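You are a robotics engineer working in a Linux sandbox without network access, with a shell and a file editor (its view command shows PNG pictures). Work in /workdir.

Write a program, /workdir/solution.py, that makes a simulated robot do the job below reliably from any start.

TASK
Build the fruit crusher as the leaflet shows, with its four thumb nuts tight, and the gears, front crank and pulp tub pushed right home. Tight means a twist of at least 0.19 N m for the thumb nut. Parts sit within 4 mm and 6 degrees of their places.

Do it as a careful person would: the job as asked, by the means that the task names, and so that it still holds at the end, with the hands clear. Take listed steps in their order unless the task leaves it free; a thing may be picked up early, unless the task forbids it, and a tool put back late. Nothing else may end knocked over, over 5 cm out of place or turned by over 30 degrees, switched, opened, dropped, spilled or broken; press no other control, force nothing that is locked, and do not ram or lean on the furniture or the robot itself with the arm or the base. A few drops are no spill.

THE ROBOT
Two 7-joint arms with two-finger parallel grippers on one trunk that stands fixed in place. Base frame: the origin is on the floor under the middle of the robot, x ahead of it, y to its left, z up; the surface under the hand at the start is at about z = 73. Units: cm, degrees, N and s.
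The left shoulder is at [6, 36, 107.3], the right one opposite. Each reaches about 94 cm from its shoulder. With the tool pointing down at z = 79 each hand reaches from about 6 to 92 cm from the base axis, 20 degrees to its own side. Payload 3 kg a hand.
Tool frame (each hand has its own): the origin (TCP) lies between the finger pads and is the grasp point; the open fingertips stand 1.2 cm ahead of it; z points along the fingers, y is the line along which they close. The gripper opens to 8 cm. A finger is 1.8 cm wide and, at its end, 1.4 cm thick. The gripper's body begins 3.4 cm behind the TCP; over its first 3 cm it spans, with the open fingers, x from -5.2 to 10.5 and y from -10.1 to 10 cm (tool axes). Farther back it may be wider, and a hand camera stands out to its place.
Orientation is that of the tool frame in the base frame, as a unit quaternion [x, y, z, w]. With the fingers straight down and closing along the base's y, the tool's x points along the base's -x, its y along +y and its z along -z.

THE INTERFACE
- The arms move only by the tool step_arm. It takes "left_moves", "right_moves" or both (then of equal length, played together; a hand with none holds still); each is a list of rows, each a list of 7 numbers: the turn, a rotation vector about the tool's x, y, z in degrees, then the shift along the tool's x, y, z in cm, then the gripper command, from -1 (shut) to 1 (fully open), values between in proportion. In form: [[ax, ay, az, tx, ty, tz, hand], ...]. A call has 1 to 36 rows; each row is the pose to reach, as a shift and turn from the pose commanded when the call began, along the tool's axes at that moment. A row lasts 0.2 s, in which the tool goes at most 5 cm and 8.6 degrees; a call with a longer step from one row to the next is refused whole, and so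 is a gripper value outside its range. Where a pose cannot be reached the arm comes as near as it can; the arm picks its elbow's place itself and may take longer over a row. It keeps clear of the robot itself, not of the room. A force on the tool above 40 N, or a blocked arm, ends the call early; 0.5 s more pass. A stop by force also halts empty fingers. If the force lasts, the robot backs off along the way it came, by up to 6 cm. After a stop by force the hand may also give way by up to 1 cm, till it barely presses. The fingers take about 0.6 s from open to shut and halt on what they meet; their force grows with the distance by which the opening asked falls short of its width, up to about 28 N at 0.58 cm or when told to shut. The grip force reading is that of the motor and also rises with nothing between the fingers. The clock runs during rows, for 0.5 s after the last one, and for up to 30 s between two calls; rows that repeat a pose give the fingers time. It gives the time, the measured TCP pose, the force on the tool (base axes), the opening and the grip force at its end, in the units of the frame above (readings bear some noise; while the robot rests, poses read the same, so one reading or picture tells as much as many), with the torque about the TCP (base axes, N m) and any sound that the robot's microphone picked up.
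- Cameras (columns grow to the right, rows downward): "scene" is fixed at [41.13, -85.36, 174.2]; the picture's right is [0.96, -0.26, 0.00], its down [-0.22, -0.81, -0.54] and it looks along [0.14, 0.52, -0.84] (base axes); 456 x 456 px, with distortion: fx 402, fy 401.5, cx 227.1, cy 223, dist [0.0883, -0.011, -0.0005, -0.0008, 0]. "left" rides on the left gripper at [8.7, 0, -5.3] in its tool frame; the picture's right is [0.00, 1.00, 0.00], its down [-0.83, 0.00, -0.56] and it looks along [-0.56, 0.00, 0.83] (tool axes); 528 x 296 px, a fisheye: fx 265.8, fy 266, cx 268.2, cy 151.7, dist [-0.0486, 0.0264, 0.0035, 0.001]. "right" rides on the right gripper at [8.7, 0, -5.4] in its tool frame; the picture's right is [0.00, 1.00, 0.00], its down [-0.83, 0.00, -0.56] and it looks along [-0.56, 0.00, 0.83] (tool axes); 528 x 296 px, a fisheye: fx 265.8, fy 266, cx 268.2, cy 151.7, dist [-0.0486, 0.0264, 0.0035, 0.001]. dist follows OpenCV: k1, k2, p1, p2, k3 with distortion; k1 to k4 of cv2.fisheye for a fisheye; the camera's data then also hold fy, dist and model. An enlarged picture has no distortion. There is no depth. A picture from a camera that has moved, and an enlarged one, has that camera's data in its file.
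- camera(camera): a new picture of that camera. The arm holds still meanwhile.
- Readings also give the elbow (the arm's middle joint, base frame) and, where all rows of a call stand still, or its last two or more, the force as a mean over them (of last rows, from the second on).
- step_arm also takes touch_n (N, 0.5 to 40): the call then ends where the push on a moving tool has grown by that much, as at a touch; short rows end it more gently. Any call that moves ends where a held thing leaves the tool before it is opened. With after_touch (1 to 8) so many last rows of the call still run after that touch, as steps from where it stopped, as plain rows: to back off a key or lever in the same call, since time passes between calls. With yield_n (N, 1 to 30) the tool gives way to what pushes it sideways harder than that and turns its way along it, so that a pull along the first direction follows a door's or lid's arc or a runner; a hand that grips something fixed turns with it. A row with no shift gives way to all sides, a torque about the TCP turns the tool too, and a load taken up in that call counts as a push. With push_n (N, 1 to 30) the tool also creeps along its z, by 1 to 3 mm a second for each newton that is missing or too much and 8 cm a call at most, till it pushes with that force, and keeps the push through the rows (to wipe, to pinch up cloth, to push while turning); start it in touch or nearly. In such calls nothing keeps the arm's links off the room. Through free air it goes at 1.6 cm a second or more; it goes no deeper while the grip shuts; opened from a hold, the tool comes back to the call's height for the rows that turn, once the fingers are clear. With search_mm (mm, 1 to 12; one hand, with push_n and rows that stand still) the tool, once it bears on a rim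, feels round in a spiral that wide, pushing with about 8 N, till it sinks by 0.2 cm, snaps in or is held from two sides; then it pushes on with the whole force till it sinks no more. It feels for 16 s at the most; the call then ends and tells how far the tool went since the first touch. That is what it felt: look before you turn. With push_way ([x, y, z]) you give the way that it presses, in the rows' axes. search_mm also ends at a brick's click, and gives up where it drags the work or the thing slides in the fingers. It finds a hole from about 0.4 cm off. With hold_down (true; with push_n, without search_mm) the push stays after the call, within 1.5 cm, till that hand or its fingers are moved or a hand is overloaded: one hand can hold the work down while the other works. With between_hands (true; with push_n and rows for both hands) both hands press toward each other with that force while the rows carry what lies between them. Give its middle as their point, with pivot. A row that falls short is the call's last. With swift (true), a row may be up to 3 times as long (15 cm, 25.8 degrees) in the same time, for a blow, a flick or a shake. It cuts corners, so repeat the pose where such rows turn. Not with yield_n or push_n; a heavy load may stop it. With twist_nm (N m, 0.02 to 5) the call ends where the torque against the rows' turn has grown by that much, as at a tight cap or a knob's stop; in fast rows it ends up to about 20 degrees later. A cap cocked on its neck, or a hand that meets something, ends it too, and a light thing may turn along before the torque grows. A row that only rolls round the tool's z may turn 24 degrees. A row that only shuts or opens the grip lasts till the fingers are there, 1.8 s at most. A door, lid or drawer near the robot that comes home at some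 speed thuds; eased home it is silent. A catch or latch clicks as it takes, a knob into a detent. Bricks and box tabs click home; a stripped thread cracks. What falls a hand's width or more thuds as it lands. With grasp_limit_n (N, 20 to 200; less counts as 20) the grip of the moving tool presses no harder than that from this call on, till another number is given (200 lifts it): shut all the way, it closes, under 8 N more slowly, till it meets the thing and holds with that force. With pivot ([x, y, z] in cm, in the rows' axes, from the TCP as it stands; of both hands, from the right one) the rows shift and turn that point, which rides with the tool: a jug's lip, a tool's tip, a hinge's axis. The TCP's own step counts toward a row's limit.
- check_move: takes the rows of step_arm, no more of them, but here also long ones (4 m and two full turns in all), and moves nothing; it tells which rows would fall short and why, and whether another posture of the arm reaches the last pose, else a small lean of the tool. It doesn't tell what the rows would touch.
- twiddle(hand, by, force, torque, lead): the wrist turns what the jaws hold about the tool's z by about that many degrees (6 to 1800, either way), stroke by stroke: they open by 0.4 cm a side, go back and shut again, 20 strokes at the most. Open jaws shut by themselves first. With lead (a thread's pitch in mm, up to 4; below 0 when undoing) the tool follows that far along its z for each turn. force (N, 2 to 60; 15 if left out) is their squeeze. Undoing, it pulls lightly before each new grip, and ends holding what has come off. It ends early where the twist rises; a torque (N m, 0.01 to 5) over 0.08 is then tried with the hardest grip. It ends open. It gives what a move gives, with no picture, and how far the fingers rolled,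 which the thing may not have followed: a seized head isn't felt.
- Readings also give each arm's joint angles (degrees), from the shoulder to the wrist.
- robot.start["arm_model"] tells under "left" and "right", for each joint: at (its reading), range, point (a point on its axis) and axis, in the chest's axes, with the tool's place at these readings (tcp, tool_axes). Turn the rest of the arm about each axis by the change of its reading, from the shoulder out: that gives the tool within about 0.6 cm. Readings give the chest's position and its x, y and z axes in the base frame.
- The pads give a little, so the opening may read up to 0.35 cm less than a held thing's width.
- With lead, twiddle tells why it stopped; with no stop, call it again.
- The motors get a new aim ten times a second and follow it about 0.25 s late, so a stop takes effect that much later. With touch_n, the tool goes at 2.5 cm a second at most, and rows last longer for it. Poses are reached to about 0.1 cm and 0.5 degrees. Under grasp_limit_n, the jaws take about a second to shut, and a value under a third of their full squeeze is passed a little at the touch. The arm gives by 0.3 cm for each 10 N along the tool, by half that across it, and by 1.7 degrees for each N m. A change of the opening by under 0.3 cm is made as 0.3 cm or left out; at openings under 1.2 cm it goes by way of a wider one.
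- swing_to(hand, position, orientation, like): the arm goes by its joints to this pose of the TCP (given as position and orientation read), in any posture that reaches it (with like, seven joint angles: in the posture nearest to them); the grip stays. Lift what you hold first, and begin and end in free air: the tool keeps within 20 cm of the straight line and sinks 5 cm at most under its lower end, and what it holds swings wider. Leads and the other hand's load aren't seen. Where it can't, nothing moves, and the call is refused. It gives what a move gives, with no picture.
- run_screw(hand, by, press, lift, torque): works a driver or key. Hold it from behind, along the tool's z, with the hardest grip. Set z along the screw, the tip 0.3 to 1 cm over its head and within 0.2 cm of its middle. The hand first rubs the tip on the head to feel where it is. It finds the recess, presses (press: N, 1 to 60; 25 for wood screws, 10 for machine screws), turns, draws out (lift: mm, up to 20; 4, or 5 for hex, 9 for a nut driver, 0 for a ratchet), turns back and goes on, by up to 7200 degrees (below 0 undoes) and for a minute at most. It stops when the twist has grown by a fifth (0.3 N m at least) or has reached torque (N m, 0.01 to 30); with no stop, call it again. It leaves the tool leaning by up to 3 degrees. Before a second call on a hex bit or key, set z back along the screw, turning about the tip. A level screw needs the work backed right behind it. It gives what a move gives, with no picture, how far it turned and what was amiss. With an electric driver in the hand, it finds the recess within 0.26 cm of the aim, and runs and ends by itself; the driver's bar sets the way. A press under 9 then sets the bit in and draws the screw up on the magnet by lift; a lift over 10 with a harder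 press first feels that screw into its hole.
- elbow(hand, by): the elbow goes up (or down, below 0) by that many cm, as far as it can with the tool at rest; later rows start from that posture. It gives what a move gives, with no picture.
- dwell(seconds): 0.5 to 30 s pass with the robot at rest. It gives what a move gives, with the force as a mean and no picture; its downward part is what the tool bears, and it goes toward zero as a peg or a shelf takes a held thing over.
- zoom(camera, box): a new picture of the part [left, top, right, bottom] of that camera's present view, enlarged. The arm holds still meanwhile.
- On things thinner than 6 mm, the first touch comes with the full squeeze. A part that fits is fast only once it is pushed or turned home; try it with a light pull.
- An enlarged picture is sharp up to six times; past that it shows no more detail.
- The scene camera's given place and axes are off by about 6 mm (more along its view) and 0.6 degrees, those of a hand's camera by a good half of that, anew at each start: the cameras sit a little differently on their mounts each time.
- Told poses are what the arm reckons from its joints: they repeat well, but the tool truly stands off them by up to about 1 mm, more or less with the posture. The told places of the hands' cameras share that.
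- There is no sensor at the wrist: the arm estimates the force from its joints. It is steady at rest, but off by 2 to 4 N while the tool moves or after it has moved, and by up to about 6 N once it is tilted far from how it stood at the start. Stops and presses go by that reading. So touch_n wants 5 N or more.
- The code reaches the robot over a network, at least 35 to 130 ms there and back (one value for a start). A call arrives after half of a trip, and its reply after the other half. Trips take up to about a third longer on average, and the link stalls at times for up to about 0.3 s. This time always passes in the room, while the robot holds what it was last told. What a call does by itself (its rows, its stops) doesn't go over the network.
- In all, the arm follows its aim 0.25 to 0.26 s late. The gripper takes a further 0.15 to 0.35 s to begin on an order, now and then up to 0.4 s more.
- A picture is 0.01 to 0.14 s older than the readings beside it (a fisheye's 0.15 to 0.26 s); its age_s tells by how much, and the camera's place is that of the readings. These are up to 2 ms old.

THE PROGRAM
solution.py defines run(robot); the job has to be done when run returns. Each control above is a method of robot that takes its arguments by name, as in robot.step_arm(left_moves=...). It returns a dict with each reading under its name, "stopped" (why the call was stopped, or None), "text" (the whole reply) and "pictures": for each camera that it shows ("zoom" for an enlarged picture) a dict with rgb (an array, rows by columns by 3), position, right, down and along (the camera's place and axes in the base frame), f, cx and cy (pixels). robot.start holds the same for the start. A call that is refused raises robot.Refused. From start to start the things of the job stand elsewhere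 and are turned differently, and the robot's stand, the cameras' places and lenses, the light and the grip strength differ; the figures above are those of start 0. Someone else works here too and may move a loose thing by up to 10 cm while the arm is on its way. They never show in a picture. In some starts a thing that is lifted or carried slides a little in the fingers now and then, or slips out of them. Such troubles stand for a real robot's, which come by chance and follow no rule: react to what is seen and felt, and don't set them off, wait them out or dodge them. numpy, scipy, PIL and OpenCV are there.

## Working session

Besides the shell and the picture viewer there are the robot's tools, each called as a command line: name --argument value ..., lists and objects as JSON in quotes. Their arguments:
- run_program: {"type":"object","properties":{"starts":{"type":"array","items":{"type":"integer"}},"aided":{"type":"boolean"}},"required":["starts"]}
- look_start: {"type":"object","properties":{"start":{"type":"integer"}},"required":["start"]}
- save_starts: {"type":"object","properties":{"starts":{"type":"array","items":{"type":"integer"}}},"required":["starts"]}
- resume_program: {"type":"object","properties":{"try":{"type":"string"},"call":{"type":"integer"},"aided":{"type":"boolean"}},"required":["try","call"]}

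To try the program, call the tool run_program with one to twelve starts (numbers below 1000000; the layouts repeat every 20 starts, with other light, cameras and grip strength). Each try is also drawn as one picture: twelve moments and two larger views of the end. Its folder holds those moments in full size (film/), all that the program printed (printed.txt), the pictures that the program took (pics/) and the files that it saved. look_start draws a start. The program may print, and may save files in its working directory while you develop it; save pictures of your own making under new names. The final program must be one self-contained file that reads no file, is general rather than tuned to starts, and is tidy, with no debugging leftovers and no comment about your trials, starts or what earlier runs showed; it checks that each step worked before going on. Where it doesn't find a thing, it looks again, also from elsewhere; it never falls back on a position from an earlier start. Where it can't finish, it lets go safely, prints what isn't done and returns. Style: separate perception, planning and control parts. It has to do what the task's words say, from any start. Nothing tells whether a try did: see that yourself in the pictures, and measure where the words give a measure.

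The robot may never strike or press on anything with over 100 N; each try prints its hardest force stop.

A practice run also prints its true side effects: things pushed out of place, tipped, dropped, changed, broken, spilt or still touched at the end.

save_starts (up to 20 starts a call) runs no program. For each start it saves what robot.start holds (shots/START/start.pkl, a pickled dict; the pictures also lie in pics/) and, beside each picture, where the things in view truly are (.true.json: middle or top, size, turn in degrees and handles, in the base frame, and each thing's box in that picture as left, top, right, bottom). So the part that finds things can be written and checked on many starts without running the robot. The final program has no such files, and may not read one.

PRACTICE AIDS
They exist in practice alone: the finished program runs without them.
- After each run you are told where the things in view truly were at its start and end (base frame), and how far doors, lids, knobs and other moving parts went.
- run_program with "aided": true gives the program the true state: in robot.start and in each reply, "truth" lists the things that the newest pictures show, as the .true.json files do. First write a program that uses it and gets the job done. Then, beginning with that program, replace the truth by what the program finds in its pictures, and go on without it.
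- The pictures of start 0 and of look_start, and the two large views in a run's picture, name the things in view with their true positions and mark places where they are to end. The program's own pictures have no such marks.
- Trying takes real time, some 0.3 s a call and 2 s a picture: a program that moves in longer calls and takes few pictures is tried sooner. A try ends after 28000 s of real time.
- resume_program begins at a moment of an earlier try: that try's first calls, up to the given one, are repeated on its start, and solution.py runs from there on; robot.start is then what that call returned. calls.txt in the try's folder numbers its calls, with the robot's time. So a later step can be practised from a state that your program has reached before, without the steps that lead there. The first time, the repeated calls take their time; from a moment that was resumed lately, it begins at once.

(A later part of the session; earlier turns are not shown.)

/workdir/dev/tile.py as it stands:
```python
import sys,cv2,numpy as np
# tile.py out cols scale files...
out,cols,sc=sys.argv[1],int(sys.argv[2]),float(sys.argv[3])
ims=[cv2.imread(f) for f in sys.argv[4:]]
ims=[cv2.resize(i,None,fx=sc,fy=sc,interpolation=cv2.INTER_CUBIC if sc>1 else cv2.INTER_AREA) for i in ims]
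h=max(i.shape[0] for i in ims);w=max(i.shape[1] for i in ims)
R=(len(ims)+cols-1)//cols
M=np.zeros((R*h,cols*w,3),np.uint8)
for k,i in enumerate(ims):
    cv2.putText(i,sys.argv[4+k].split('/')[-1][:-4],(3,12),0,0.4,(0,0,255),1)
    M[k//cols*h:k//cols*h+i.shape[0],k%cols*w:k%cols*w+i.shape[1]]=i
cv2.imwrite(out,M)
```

run_program --starts '[8]' --aided true

```text
start 8: the program ran to its end; ended at 89 s after 68 calls; force stops 0; side effects: none; picture: runs/006_start8/film.png
truly, at the start (base frame, cm): bearing block middle [49.1, 37.2, 74.3], turned 121.0 degrees; bearing block middle [45.7, 22.5, 74.3], turned -132.0 degrees; bearing block middle [30.6, 1.1, 74.3], turned -174.0 degrees; bearing block middle [42.4, 11.4, 74.3], turned 41.0 degrees; fluted roller middle [52.5, -40.0, 76.6], turned -9.0 degrees; gear middle [39.6, -43.6, 77.1], turned -1.0 degrees; keeper bar middle [35.2, -2.8, 73.5], turned -5.0 degrees; fluted roller middle [60.8, -41.4, 76.6], turned 171.0 degrees; gear middle [39.5, -49.0, 77.1], turned -1.0 degrees; keeper bar middle [39.5, -5.0, 73.5], turned 0.0 degrees; crank middle [50.3, -23.2, 74.1], turned 20.0 degrees; hopper middle [72.9, 34.3, 76.9], turned -160.0 degrees; pulp tub middle [58.8, 14.7, 75.5], turned 108.0 degrees; thumb nut middle [34.1, 34.0, 74.6], turned -86.0 degrees; thumb nut middle [32.4, 28.1, 74.6], turned -77.0 degrees; thumb nut middle [43.9, 29.4, 74.6], turned -90.0 degrees
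truly, at the end (base frame, cm): bearing block middle [49.1, 37.2, 74.3], turned 121.0 degrees; bearing block middle [45.7, 22.5, 74.3], turned -132.0 degrees; bearing block middle [30.6, 1.1, 74.3], turned -174.0 degrees; bearing block middle [42.4, 11.4, 74.3], turned 41.0 degrees; fluted roller middle [52.5, -40.0, 76.6], turned -9.0 degrees; gear middle [39.6, -43.6, 77.1], turned -1.0 degrees; keeper bar middle [35.2, -2.8, 73.5], turned -5.0 degrees; fluted roller middle [60.8, -41.4, 76.6], turned 171.0 degrees; gear middle [39.5, -49.0, 77.1], turned -1.0 degrees; keeper bar middle [39.5, -5.0, 73.5], turned 0.0 degrees; crank middle [50.3, -23.2, 74.1], turned 20.0 degrees; hopper middle [72.9, 34.3, 76.9], turned -160.0 degrees; pulp tub middle [58.8, 14.7, 75.5], turned 108.0 degrees; thumb nut middle [34.1, 34.0, 74.6], turned -86.0 degrees; thumb nut middle [32.4, 28.1, 74.6], turned -77.0 degrees; thumb nut middle [43.9, 29.4, 74.6], turned -90.0 degrees
7 ] -> [42.42  0.17 90.76] rot [ 0.39 -0.04 -0.01] F [-0.9  1.2 -1.7] w 8.01 None [] 1.14 [95.9, 45.0, -60.7, 103.9, 30.0, 90.4, -23.8]
zoom 6 (528, 528, 3) 1571.1 265.0 261.9 1.19
left move [36.89  5.61 86.82] -> [36.89  5.62 86.76] rot [-0.15 -0.06 -0.03] F [ 0.6 -0.6 -0.9] w 8.01 None [] 0.74 [128.2, 24.6, -77.6, 147.4, 44.8, 35.4, -32.2]
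zoom 6 (528, 528, 3) 1571.1 265.0 261.9 0.76
left move [62.66 15.96 96.7 ] -> [62.68 15.91 96.69] rot [0.09 0.06 0.03] F [-1.1  0.2 -0.5] w 8.01 None [] 1.05 [54.4, 50.4, -59.8, 81.7, 49.3, 106.7, 9.0]
zoom 3 (528, 528, 3) 753.3 264.5 262.9 0.76
left move [55.69 24.27 92.28] -> [55.72 24.23 92.32] rot [-0.11 -0.   -0.11] F [-0.4  0.3 -0.7] w 8.01 None [] 1.27 [81.4, 15.7, -68.9, 136.1, 38.5, 39.2, -88.7]
zoom 3 (528, 528, 3) 753.3 264.5 262.9 0.93
left move [72.36 34.1  97.13] -> [72.39 34.17 97.13] rot [0.15 0.02 0.08] F [-0.9  1.  -0.5] w 8.01 None [] 1.25 [36.4, 55.6, -60.9, 71.6, 46.8, 98.4, -1.2]
zoom 2.5 (528, 528, 3) 611.3 264.4 263.1 0.73
left move [59.81 29.54 91.12] -> [59.81 29.64 91.11] rot [-0.14 -0.13 -0.09] F [ 0.3  0.3 -0.9] w 8.01 None [] 0.74 [89.7, 44.6, -74.2, 136.3, 72.2, 25.2, -17.6]
zoom 2.5 (528, 528, 3) 611.3 264.4 263.1 0.88
left move [68.99 45.05 93.34] -> [69.04 45.12 93.35] rot [0.11 0.2  0.1 ] F [-0.9  0.9 -0.8] w 8.01 None [] 1.18 [37.4, 38.4, -56.9, 105.2, 54.0, 62.8, -113.4]
zoom 2.5 (528, 528, 3) 611.3 264.4 263.1 0.87
left move [ 45.  35. 105.] -> [ 45.04  34.99 105.  ] rot [ 0.23 -0.34  0.11] F [ 0.6  1.  -0.9] w 8.01 None [] 0.96 [112.9, 55.9, -120.7, 145.1, 46.9, 77.1, -36.6]
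right move [ 50.  -8. 105.] -> [ 50.02  -8.06 104.92] rot [-0.16 -0.   -0.4 ] F [-1.2 -0.2  0.7] w 3.04 None [] 2.08 [-61.3, -47.3, 79.7, 122.0, 48.2, 75.6, 88.5]
left move [ 50.     6.7  109.59] -> [ 50.03   6.65 109.58] rot [-0.1  -0.   -0.18] F [-1.7 -0.5  1. ] w 8.01 None [] 1.28 [133.7, 22.1, -119.0, 134.8, 83.1, 72.8, -116.9]
zoom 6 (528, 528, 3) 1571.1 265.0 261.9 0.91
zoom 1.6 (528, 528, 3) 341.9 264.2 263.3 0.82
right move [ 50.  -8. 105.] -> [ 50.02  -8.01 104.97] rot [0.   0.   0.23] F [-1.4 -0.2  0.9] w 3.04 None [] 0.72 [-58.4, -37.0, 80.8, 123.1, 39.5, 69.2, 48.7]
zoom 6 (528, 528, 3) 1571.1 265.0 261.9 0.68
right move [ 50.  -8. 105.] -> [ 49.98  -8.   105.  ] rot [0.11 0.23 0.11] F [0.  0.2 0.1] w 3.04 None [] 0.81 [-54.5, -25.9, 80.6, 124.1, 28.9, 63.8, 11.2]
zoom 6 (528, 528, 3) 1571.1 265.0 261.9 0.67
zoom 1.6 (528, 528, 3) 341.9 264.2 263.3 0.73
zoom 4 (528, 528, 3) 932.2 264.5 -116.4 0.63
```

```bash
cd /workdir; D=runs/006_start8; ls $D/pics/*zoom*.png | wc -l; python3 dev/tile.py view/a.png 3 1.15 $(ls $D/pics/*zoom*.png | sed -n 1,9p);python3 dev/tile.py view/b.png 3 1.15 $(ls $D/pics/*zoom*.png | sed -n 10,18p);python3 dev/tile.py view/c.png 3 1.15 $(ls $D/pics/*zoom*.png | sed -n 19,27p);python3 dev/tile.py view/d.png 3 1.15 $(ls $D/pics/*zoom*.png | sed -n 28,36p)
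```

```text
33
```

View /workdir/view/a.png

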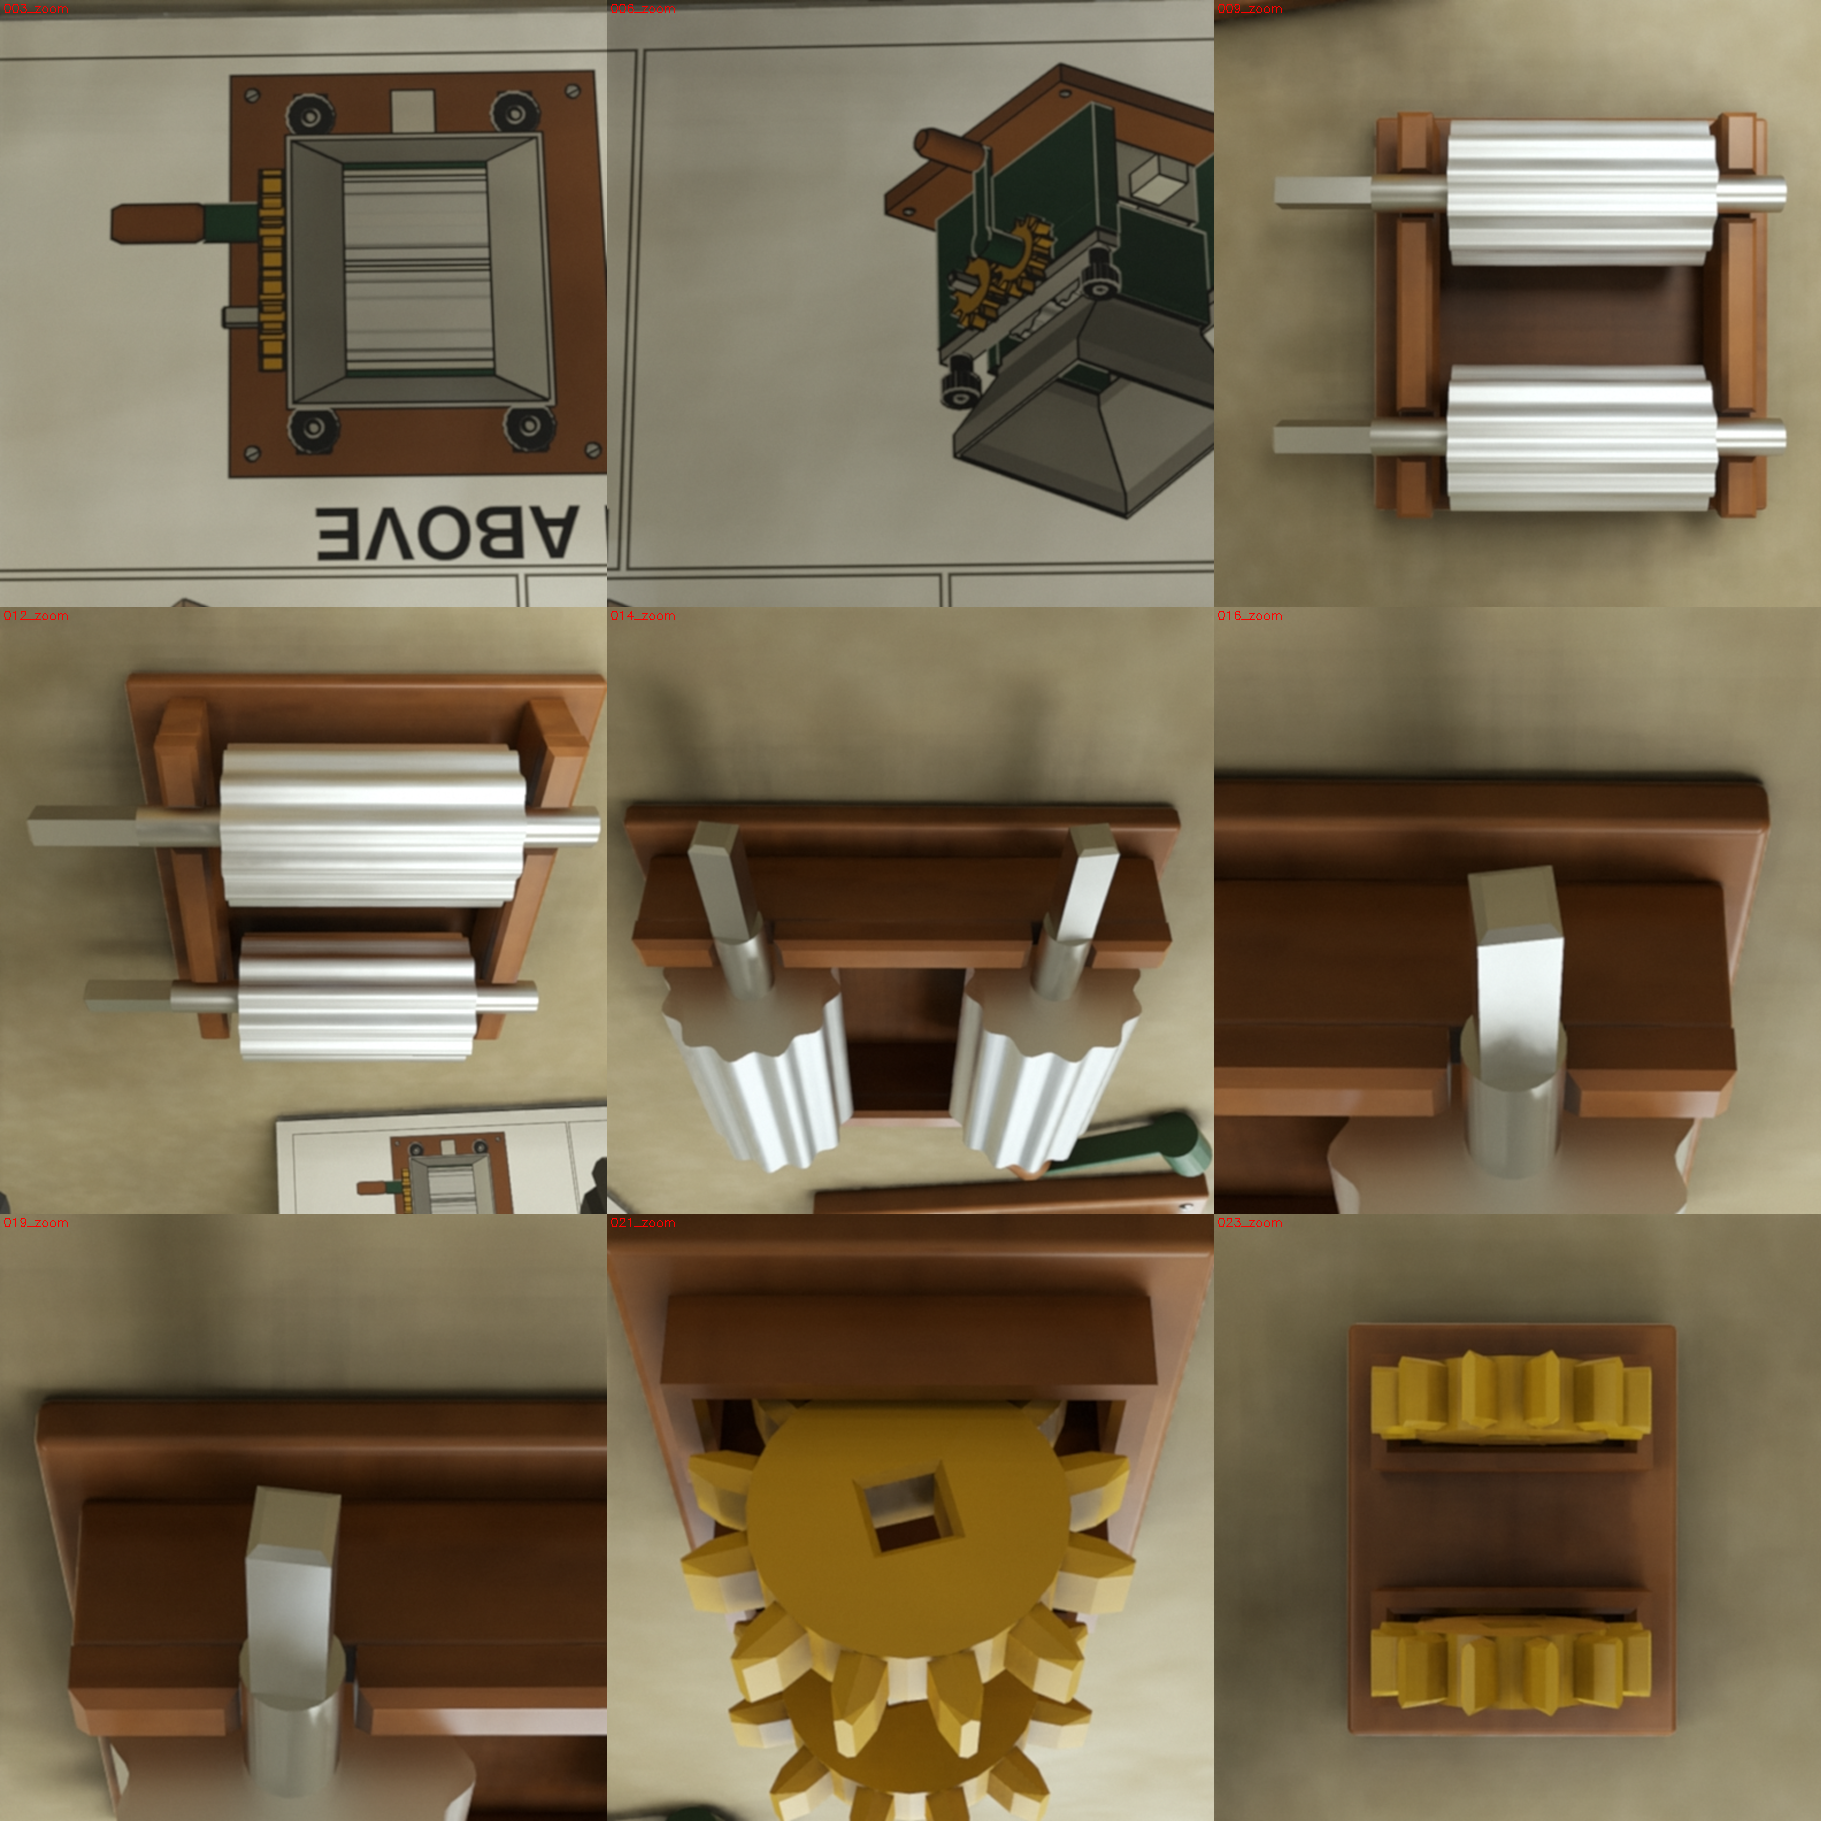

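View /workdir/view/b.png

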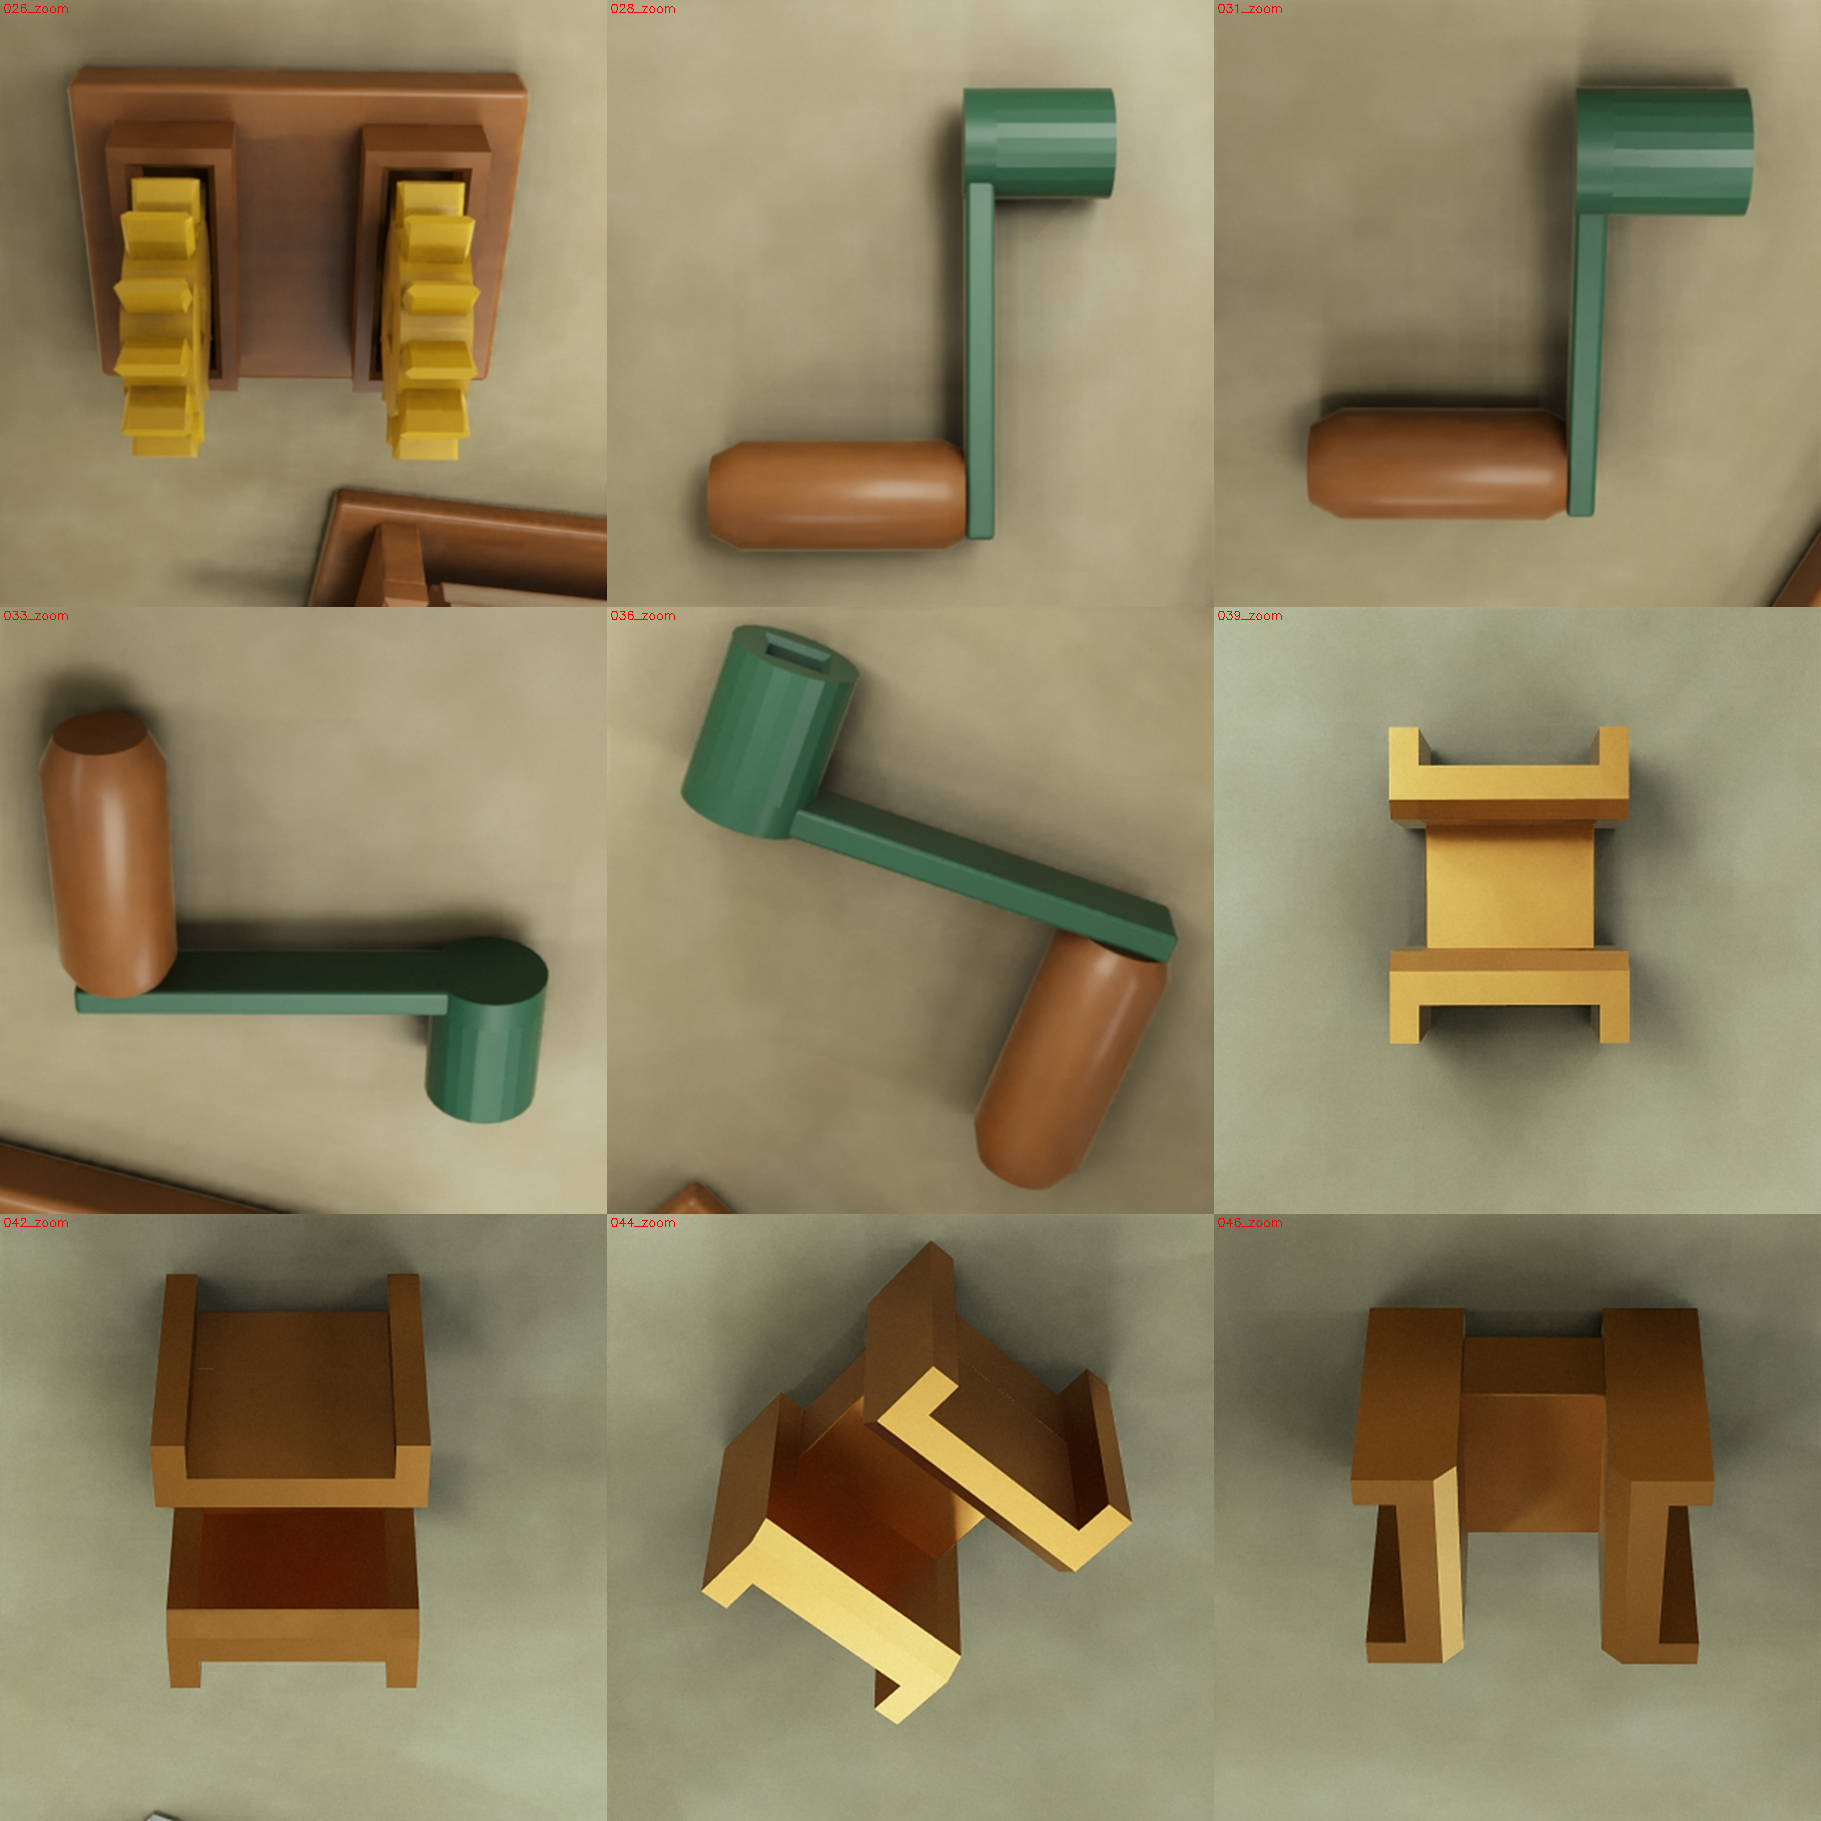

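View /workdir/view/c.png

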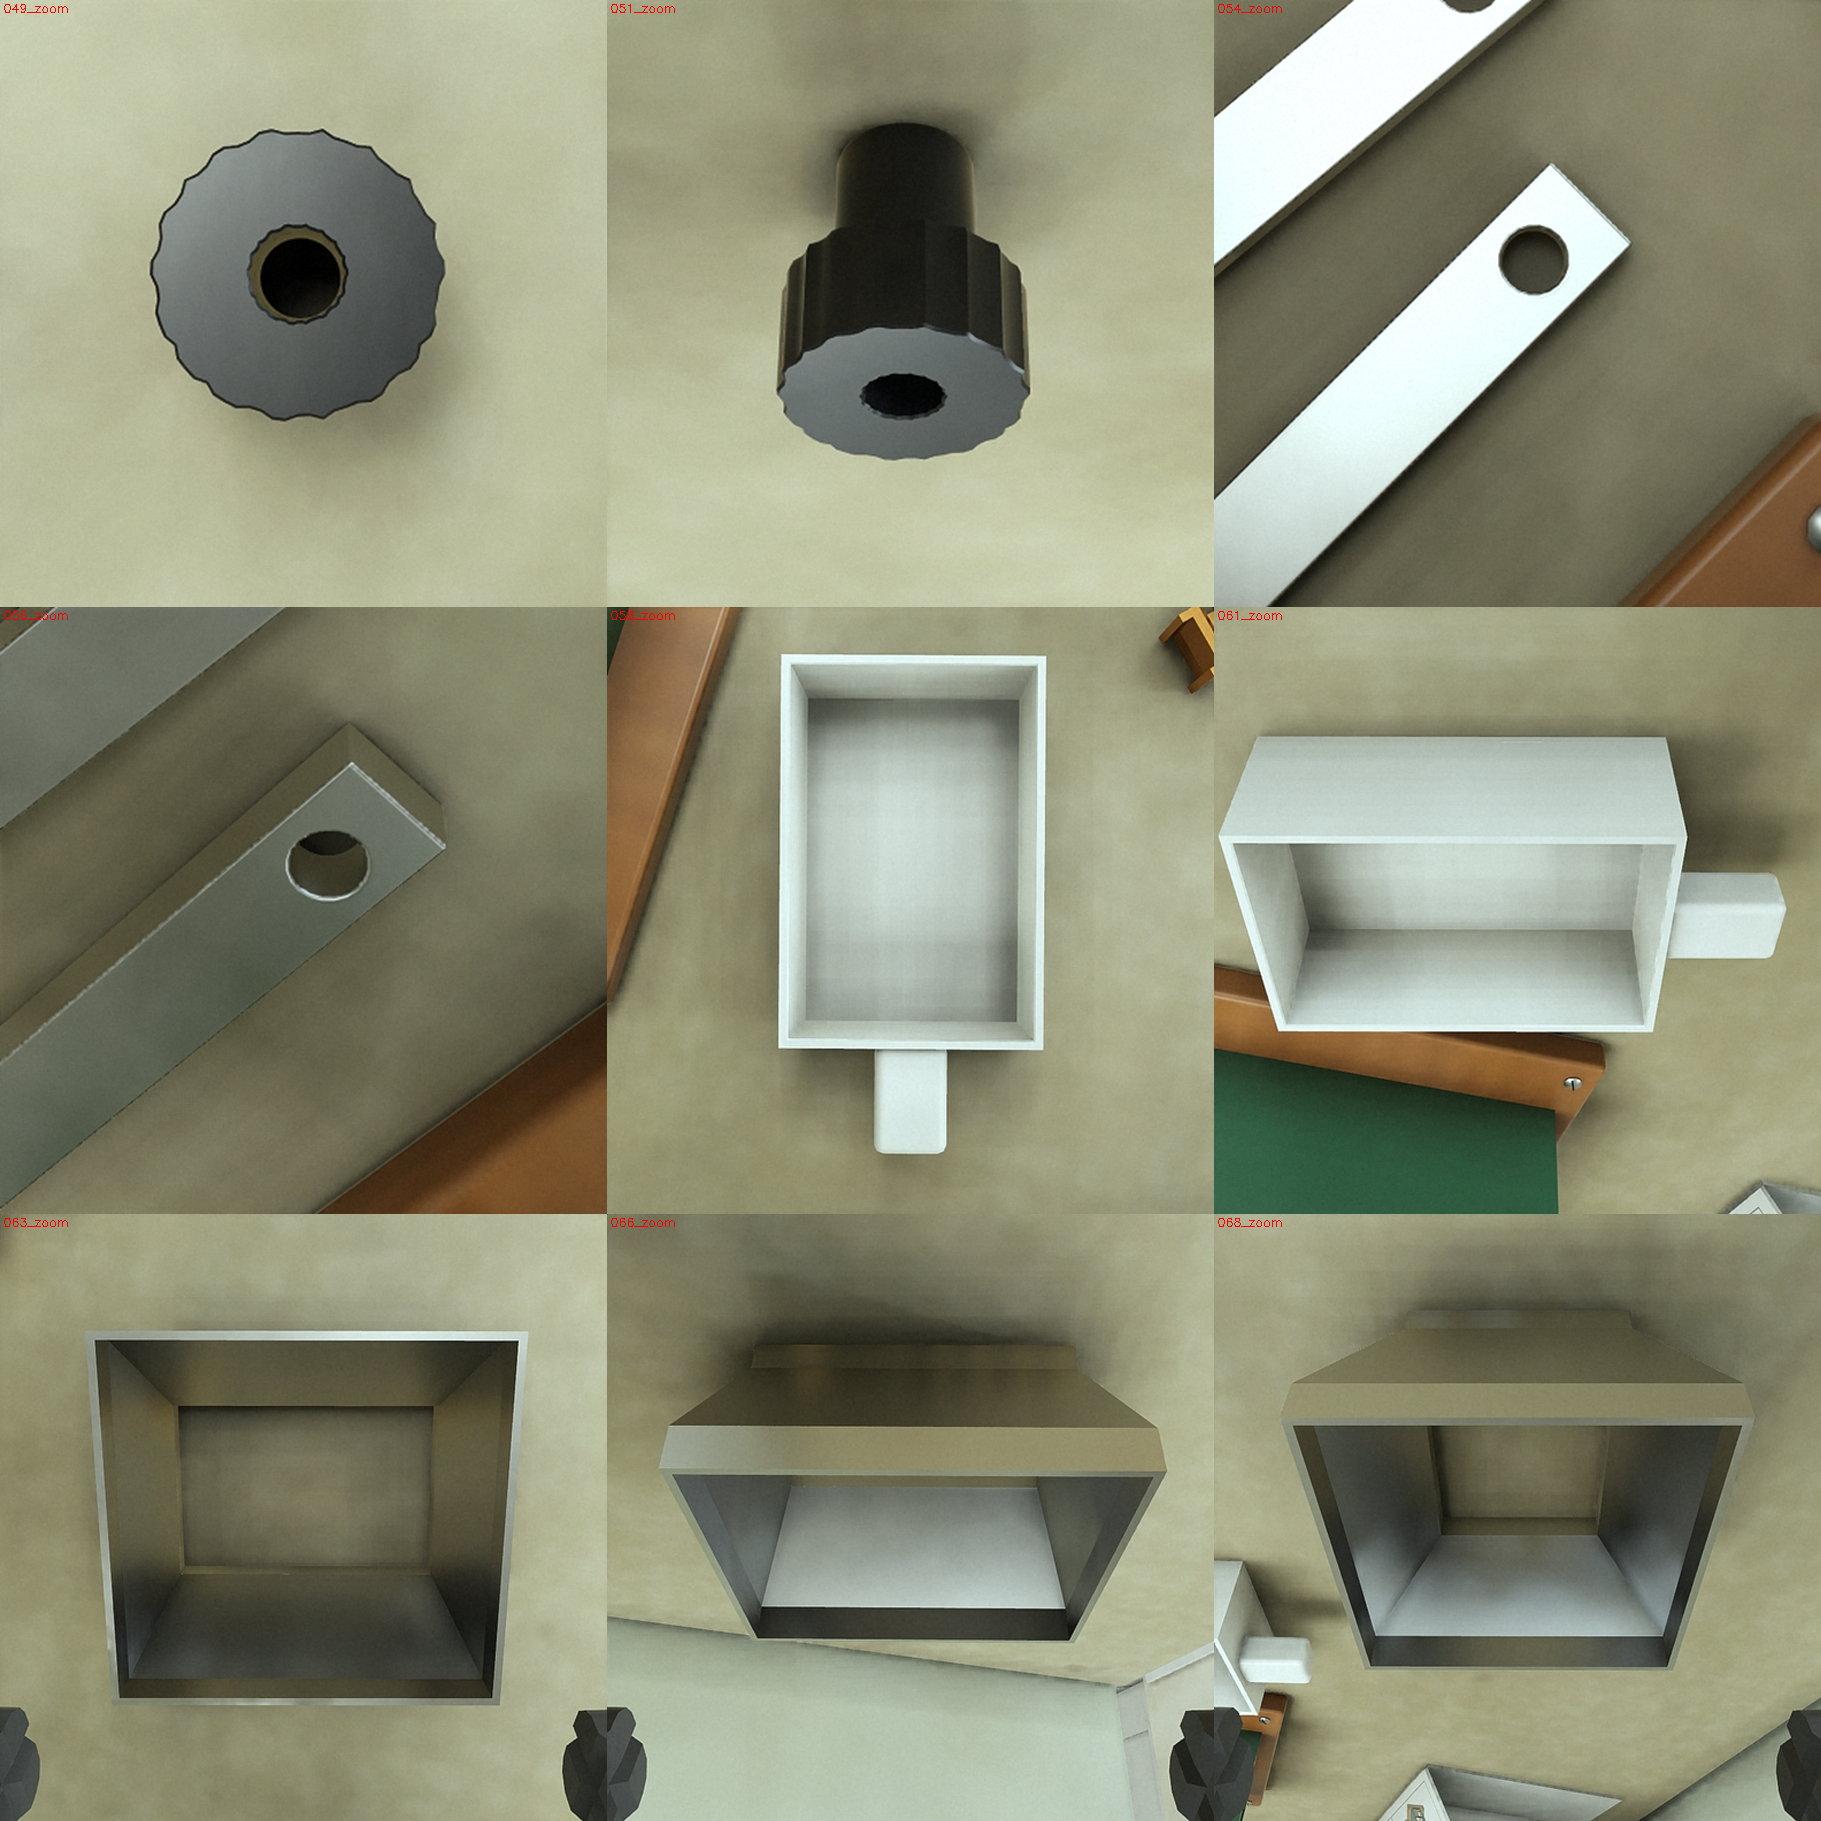

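View /workdir/view/d.png

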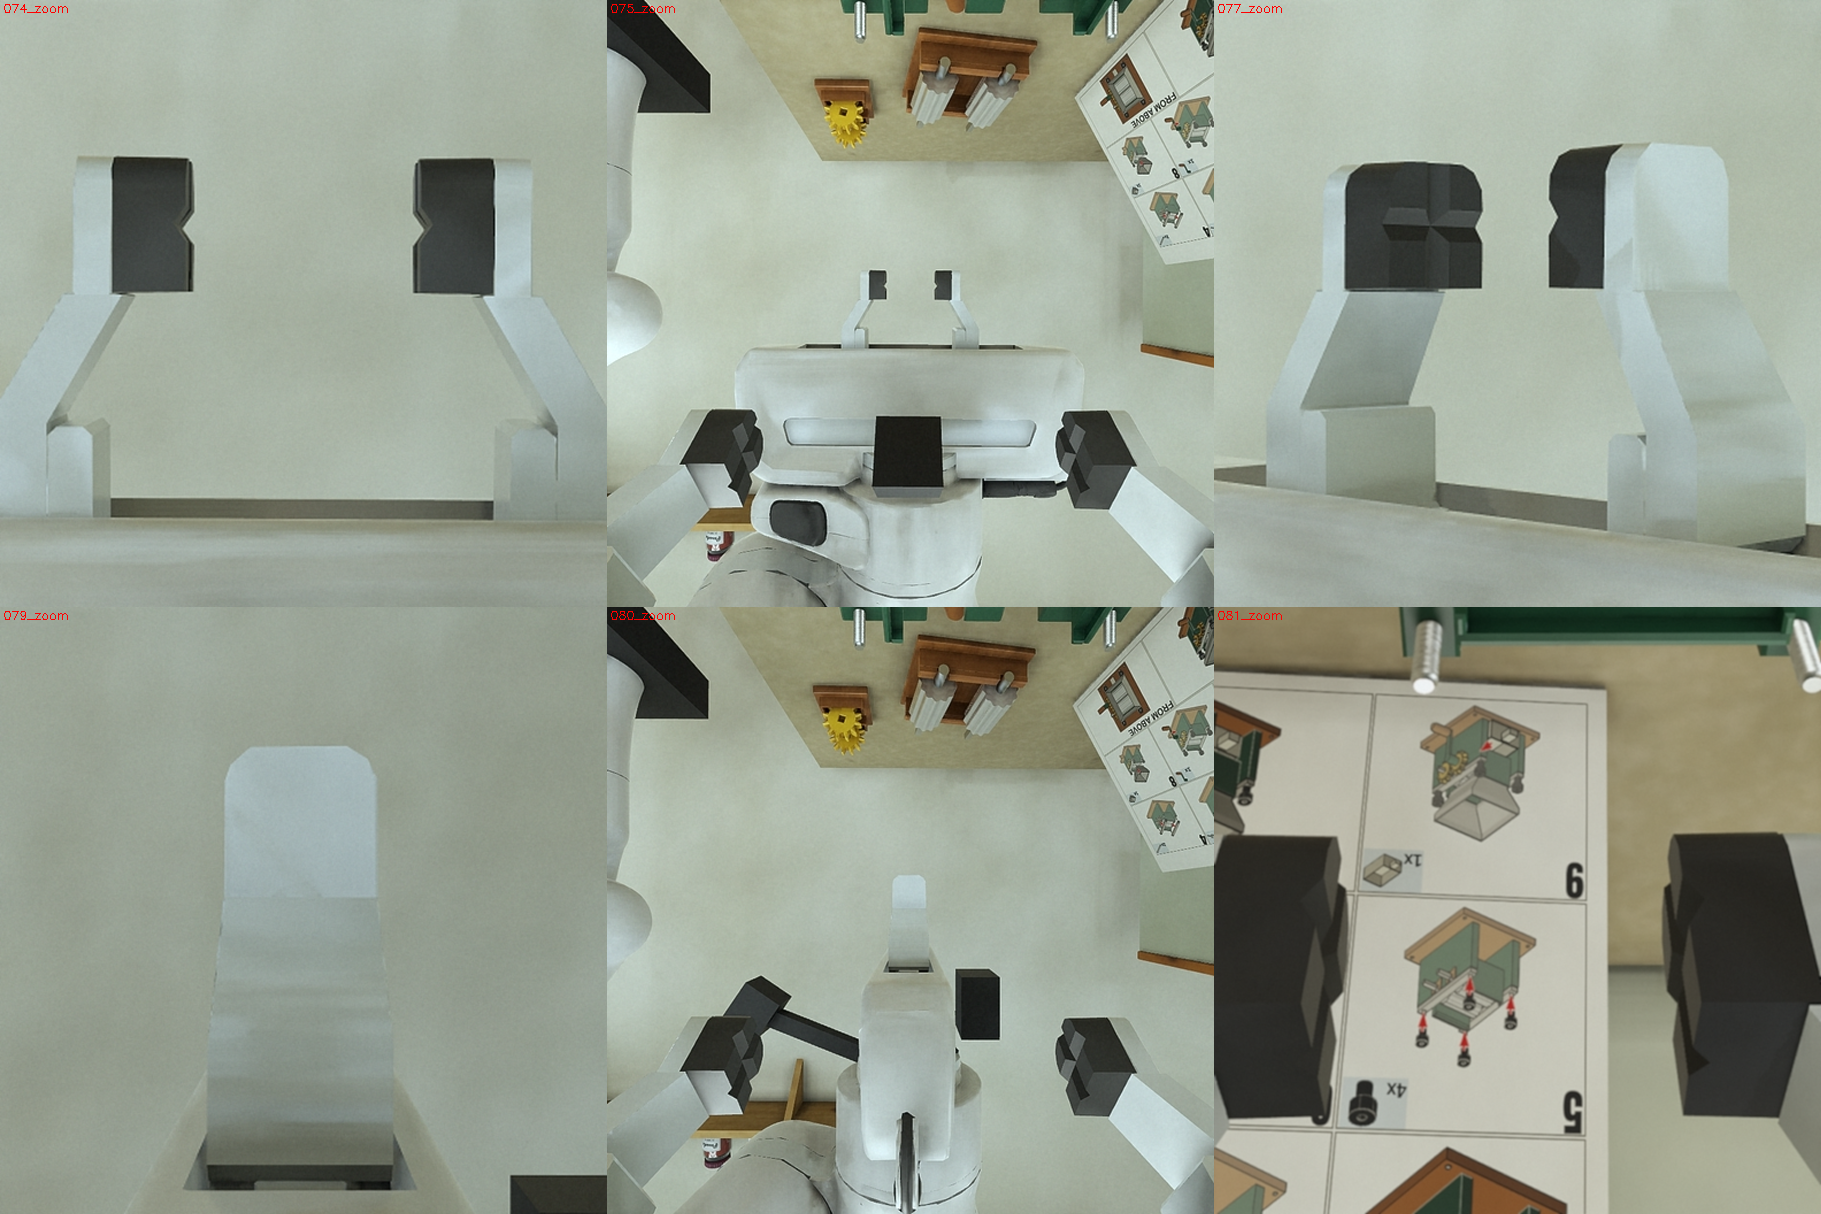

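```bash
cd /workdir
python3 - <<'E'
import json,numpy as np
def ray(f,u,v):
    c=json.load(open(f));u=(u%607)/1.15;v=(v%607)/1.15
    d=np.array(c['along'])+np.array(c['right'])*(u-c['cx'])/c['f']+np.array(c['down'])*(v-c['cy'])/c['f']
    return np.array(c['position']),d/np.linalg.norm(d)
def tri(name,run,obs):
    A=0;b=0
    for k,(u,v) in obs.items():
        o,d=ray(f'/workdir/runs/{run}_start8/pics/{k:03d}_zoom.json',u,v);M=np.eye(3)-np.outer(d,d);A=A+M;b=b+M@o
    print(name,np.round(np.linalg.solve(A,b),2))
def hit(name,run,k,pts,z):
    out=[]
    for u,v in pts:
        o,d=ray(f'/workdir/runs/{run}_start8/pics/{k:03d}_zoom.json',u,v);out.append(o+d*(z-o[2])/d[2])
    out=np.array(out);print(name,np.round(np.linalg.norm(out-out[0],axis=1),2))
tri('walltop','005',{4:(793,99),7:(1358,100),9:(103,990),13:(1150,784),15:(1784,932)})
tri('walltop L','005',{4:(1069,99),7:(1725,100),9:(570,990),13:(1151,1101)})
tri('walltop back','005',{4:(793,513),13:(670,784),15:(1262,934)})
tri('stud','005',{4:(801,109),7:(1372,160),9:(130,1090),13:(1143,793),15:(1762,995)})
tri('rim','005',{4:(826,150),7:(1410,214),9:(176,1130),13:(1096,821),15:(1706,1027)})
tri('crossbot','005',{7:(1427,140),9:(196,913)})
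tri('wallbot','005',{7:(1401,41),9:(151,734),15:(1717,777)})
tri('notch','005',{15:(1616,889),13:(1003,795)});tri('notch','005',{15:(1556,889),13:(943,795)})
tri('board','005',{7:(1333,13),9:(52,706),4:(774,139),15:(1756,712)})
tri('seat','005',{4:(833,183),7:(1425,238),13:(1060,828)})
hit('stop','005',7,[(1533,13),(1533,312),(1533,321),(1533,331)],74.2)
hit('roller','006',9,[(1274,192),(1371,192),(1450,192),(1714,192),(1786,192)],76.6)
hit('roller d','006',9,[(1600,121),(1600,265),(1600,366),(1600,510)],76.6)
hit('journal','006',9,[(1400,175),(1400,211)],76.6)
hit('rack','006',9,[(1375,119),(1767,119),(1375,509)],73.8)
tri('rail','006',{9:(1398,113),12:(153,745),14:(1171,940)})
tri('railbot','006',{12:(166,698),14:(1153,854)})
hit('gear','006',23,[(1371,1400),(1651,1400)],77.8)
hit('grack','006',23,[(1350,1325),(1676,1325),(1350,1733)],73.8)
tri('pocket','006',{21:(662,1383),26:(107,150)})
tri('pocket','006',{21:(1157,1384),26:(107,150)})
hit('crank y','006',28,[(1114,140),(995,140),(965,140),(708,140)],74.1)
hit('crank x','006',28,[(980,89),(980,198),(980,441),(980,537),(980,549)],74.1)
hit('block','006',39,[(1389,727),(1419,727),(1599,727),(1629,727)],75.6)
hit('block','006',39,[(1389,727),(1389,765),(1389,799),(1389,820),(1389,951),(1389,1043)],75.6)
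tri('bridge','006',{39:(1427,948),46:(1466,1531)});tri('bridge','006',{39:(1427,948),46:(1464,1394)});tri('blocktop','006',{39:(1390,1043),46:(1352,1480)})
hit('nut','006',49,[(150,270),(248,270),(347,270),(445,270)],76.2)
hit('bar','006',54,[(1499,260),(1569,260)],74)
hit('tub','006',58,[(781,654),(1046,656),(778,1048),(790,654)],78)
tri('handle','006',{58:(874,1153),61:(1786,905)});tri('handle','006',{58:(946,1153),61:(1786,905)});tri('tubrim','006',{58:(1043,1049),61:(1687,837)})
for n,o in [('top',{63:(86,1332),66:(659,1468)}),('lip',{63:(131,1678),66:(763,1606)}),('neck',{63:(181,1574),66:(792,1486)}),('neck2',{63:(431,1574),66:(1037,1488)}),('neck3',{63:(178,1406),68:(1597,1535)}),('neck3',{63:(178,1406),68:(1442,1535)})]: tri('hop '+n,'006',o)
E
```

```text
walltop [ 45.27 -11.43  85.58]
walltop L [45.29  1.51 85.53]
walltop back [ 64.78 -11.27  85.58]
stud [ 46.53 -10.62  87.97]
rim [48.36 -9.5  88.46]
crossbot [48.46 -9.94 80.6 ]
wallbot [ 45.26 -11.6   75.04]
notch [ 50.99 -11.08  82.95]
notch [ 53.56 -11.09  82.93]
board [ 44.19 -14.9   74.73]
seat [49.59 -9.22 87.77]
stop [ 0.   18.19 18.93 19.77]
roller [ 0.    3.38  6.13 15.32 17.83]
roller d [ 0.    5.01  8.53 13.56]
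journal [0.   1.25]
rack [ 0.   15.02 14.95]
rail [ 49.08 -44.07  76.81]
railbot [ 49.05 -44.17  74.05]
gear [0.   5.79]
grack [ 0.    8.01 10.03]
pocket [ 39.98 -50.63  74.71]
pocket [ 36.22 -50.33  75.94]
crank y [0.   2.39 2.99 8.13]
crank x [0.   2.18 7.05 8.98 9.22]
block [0.   0.31 2.17 2.48]
block [0.   0.39 0.74 0.96 2.32 3.27]
bridge [45.6  21.55 75.32]
bridge [45.58 21.45 73.49]
blocktop [46.09 20.56 75.08]
nut [0.   0.89 1.79 2.69]
bar [0.   1.01]
tub [ 0.    8.56 12.72  0.29]
handle [67.87 16.32 74.53]
handle [66.23 18.39 77.12]
tubrim [61.89 20.29 77.7 ]
hop top [68.86 24.96 80.57]
hop lip [81.5  29.95 79.08]
hop neck [78.45 30.26 74.14]
hop neck2 [74.45 41.11 74.31]
hop neck3 [74.64 29.43 74.47]
hop neck3 [71.21 27.84 74.25]
```

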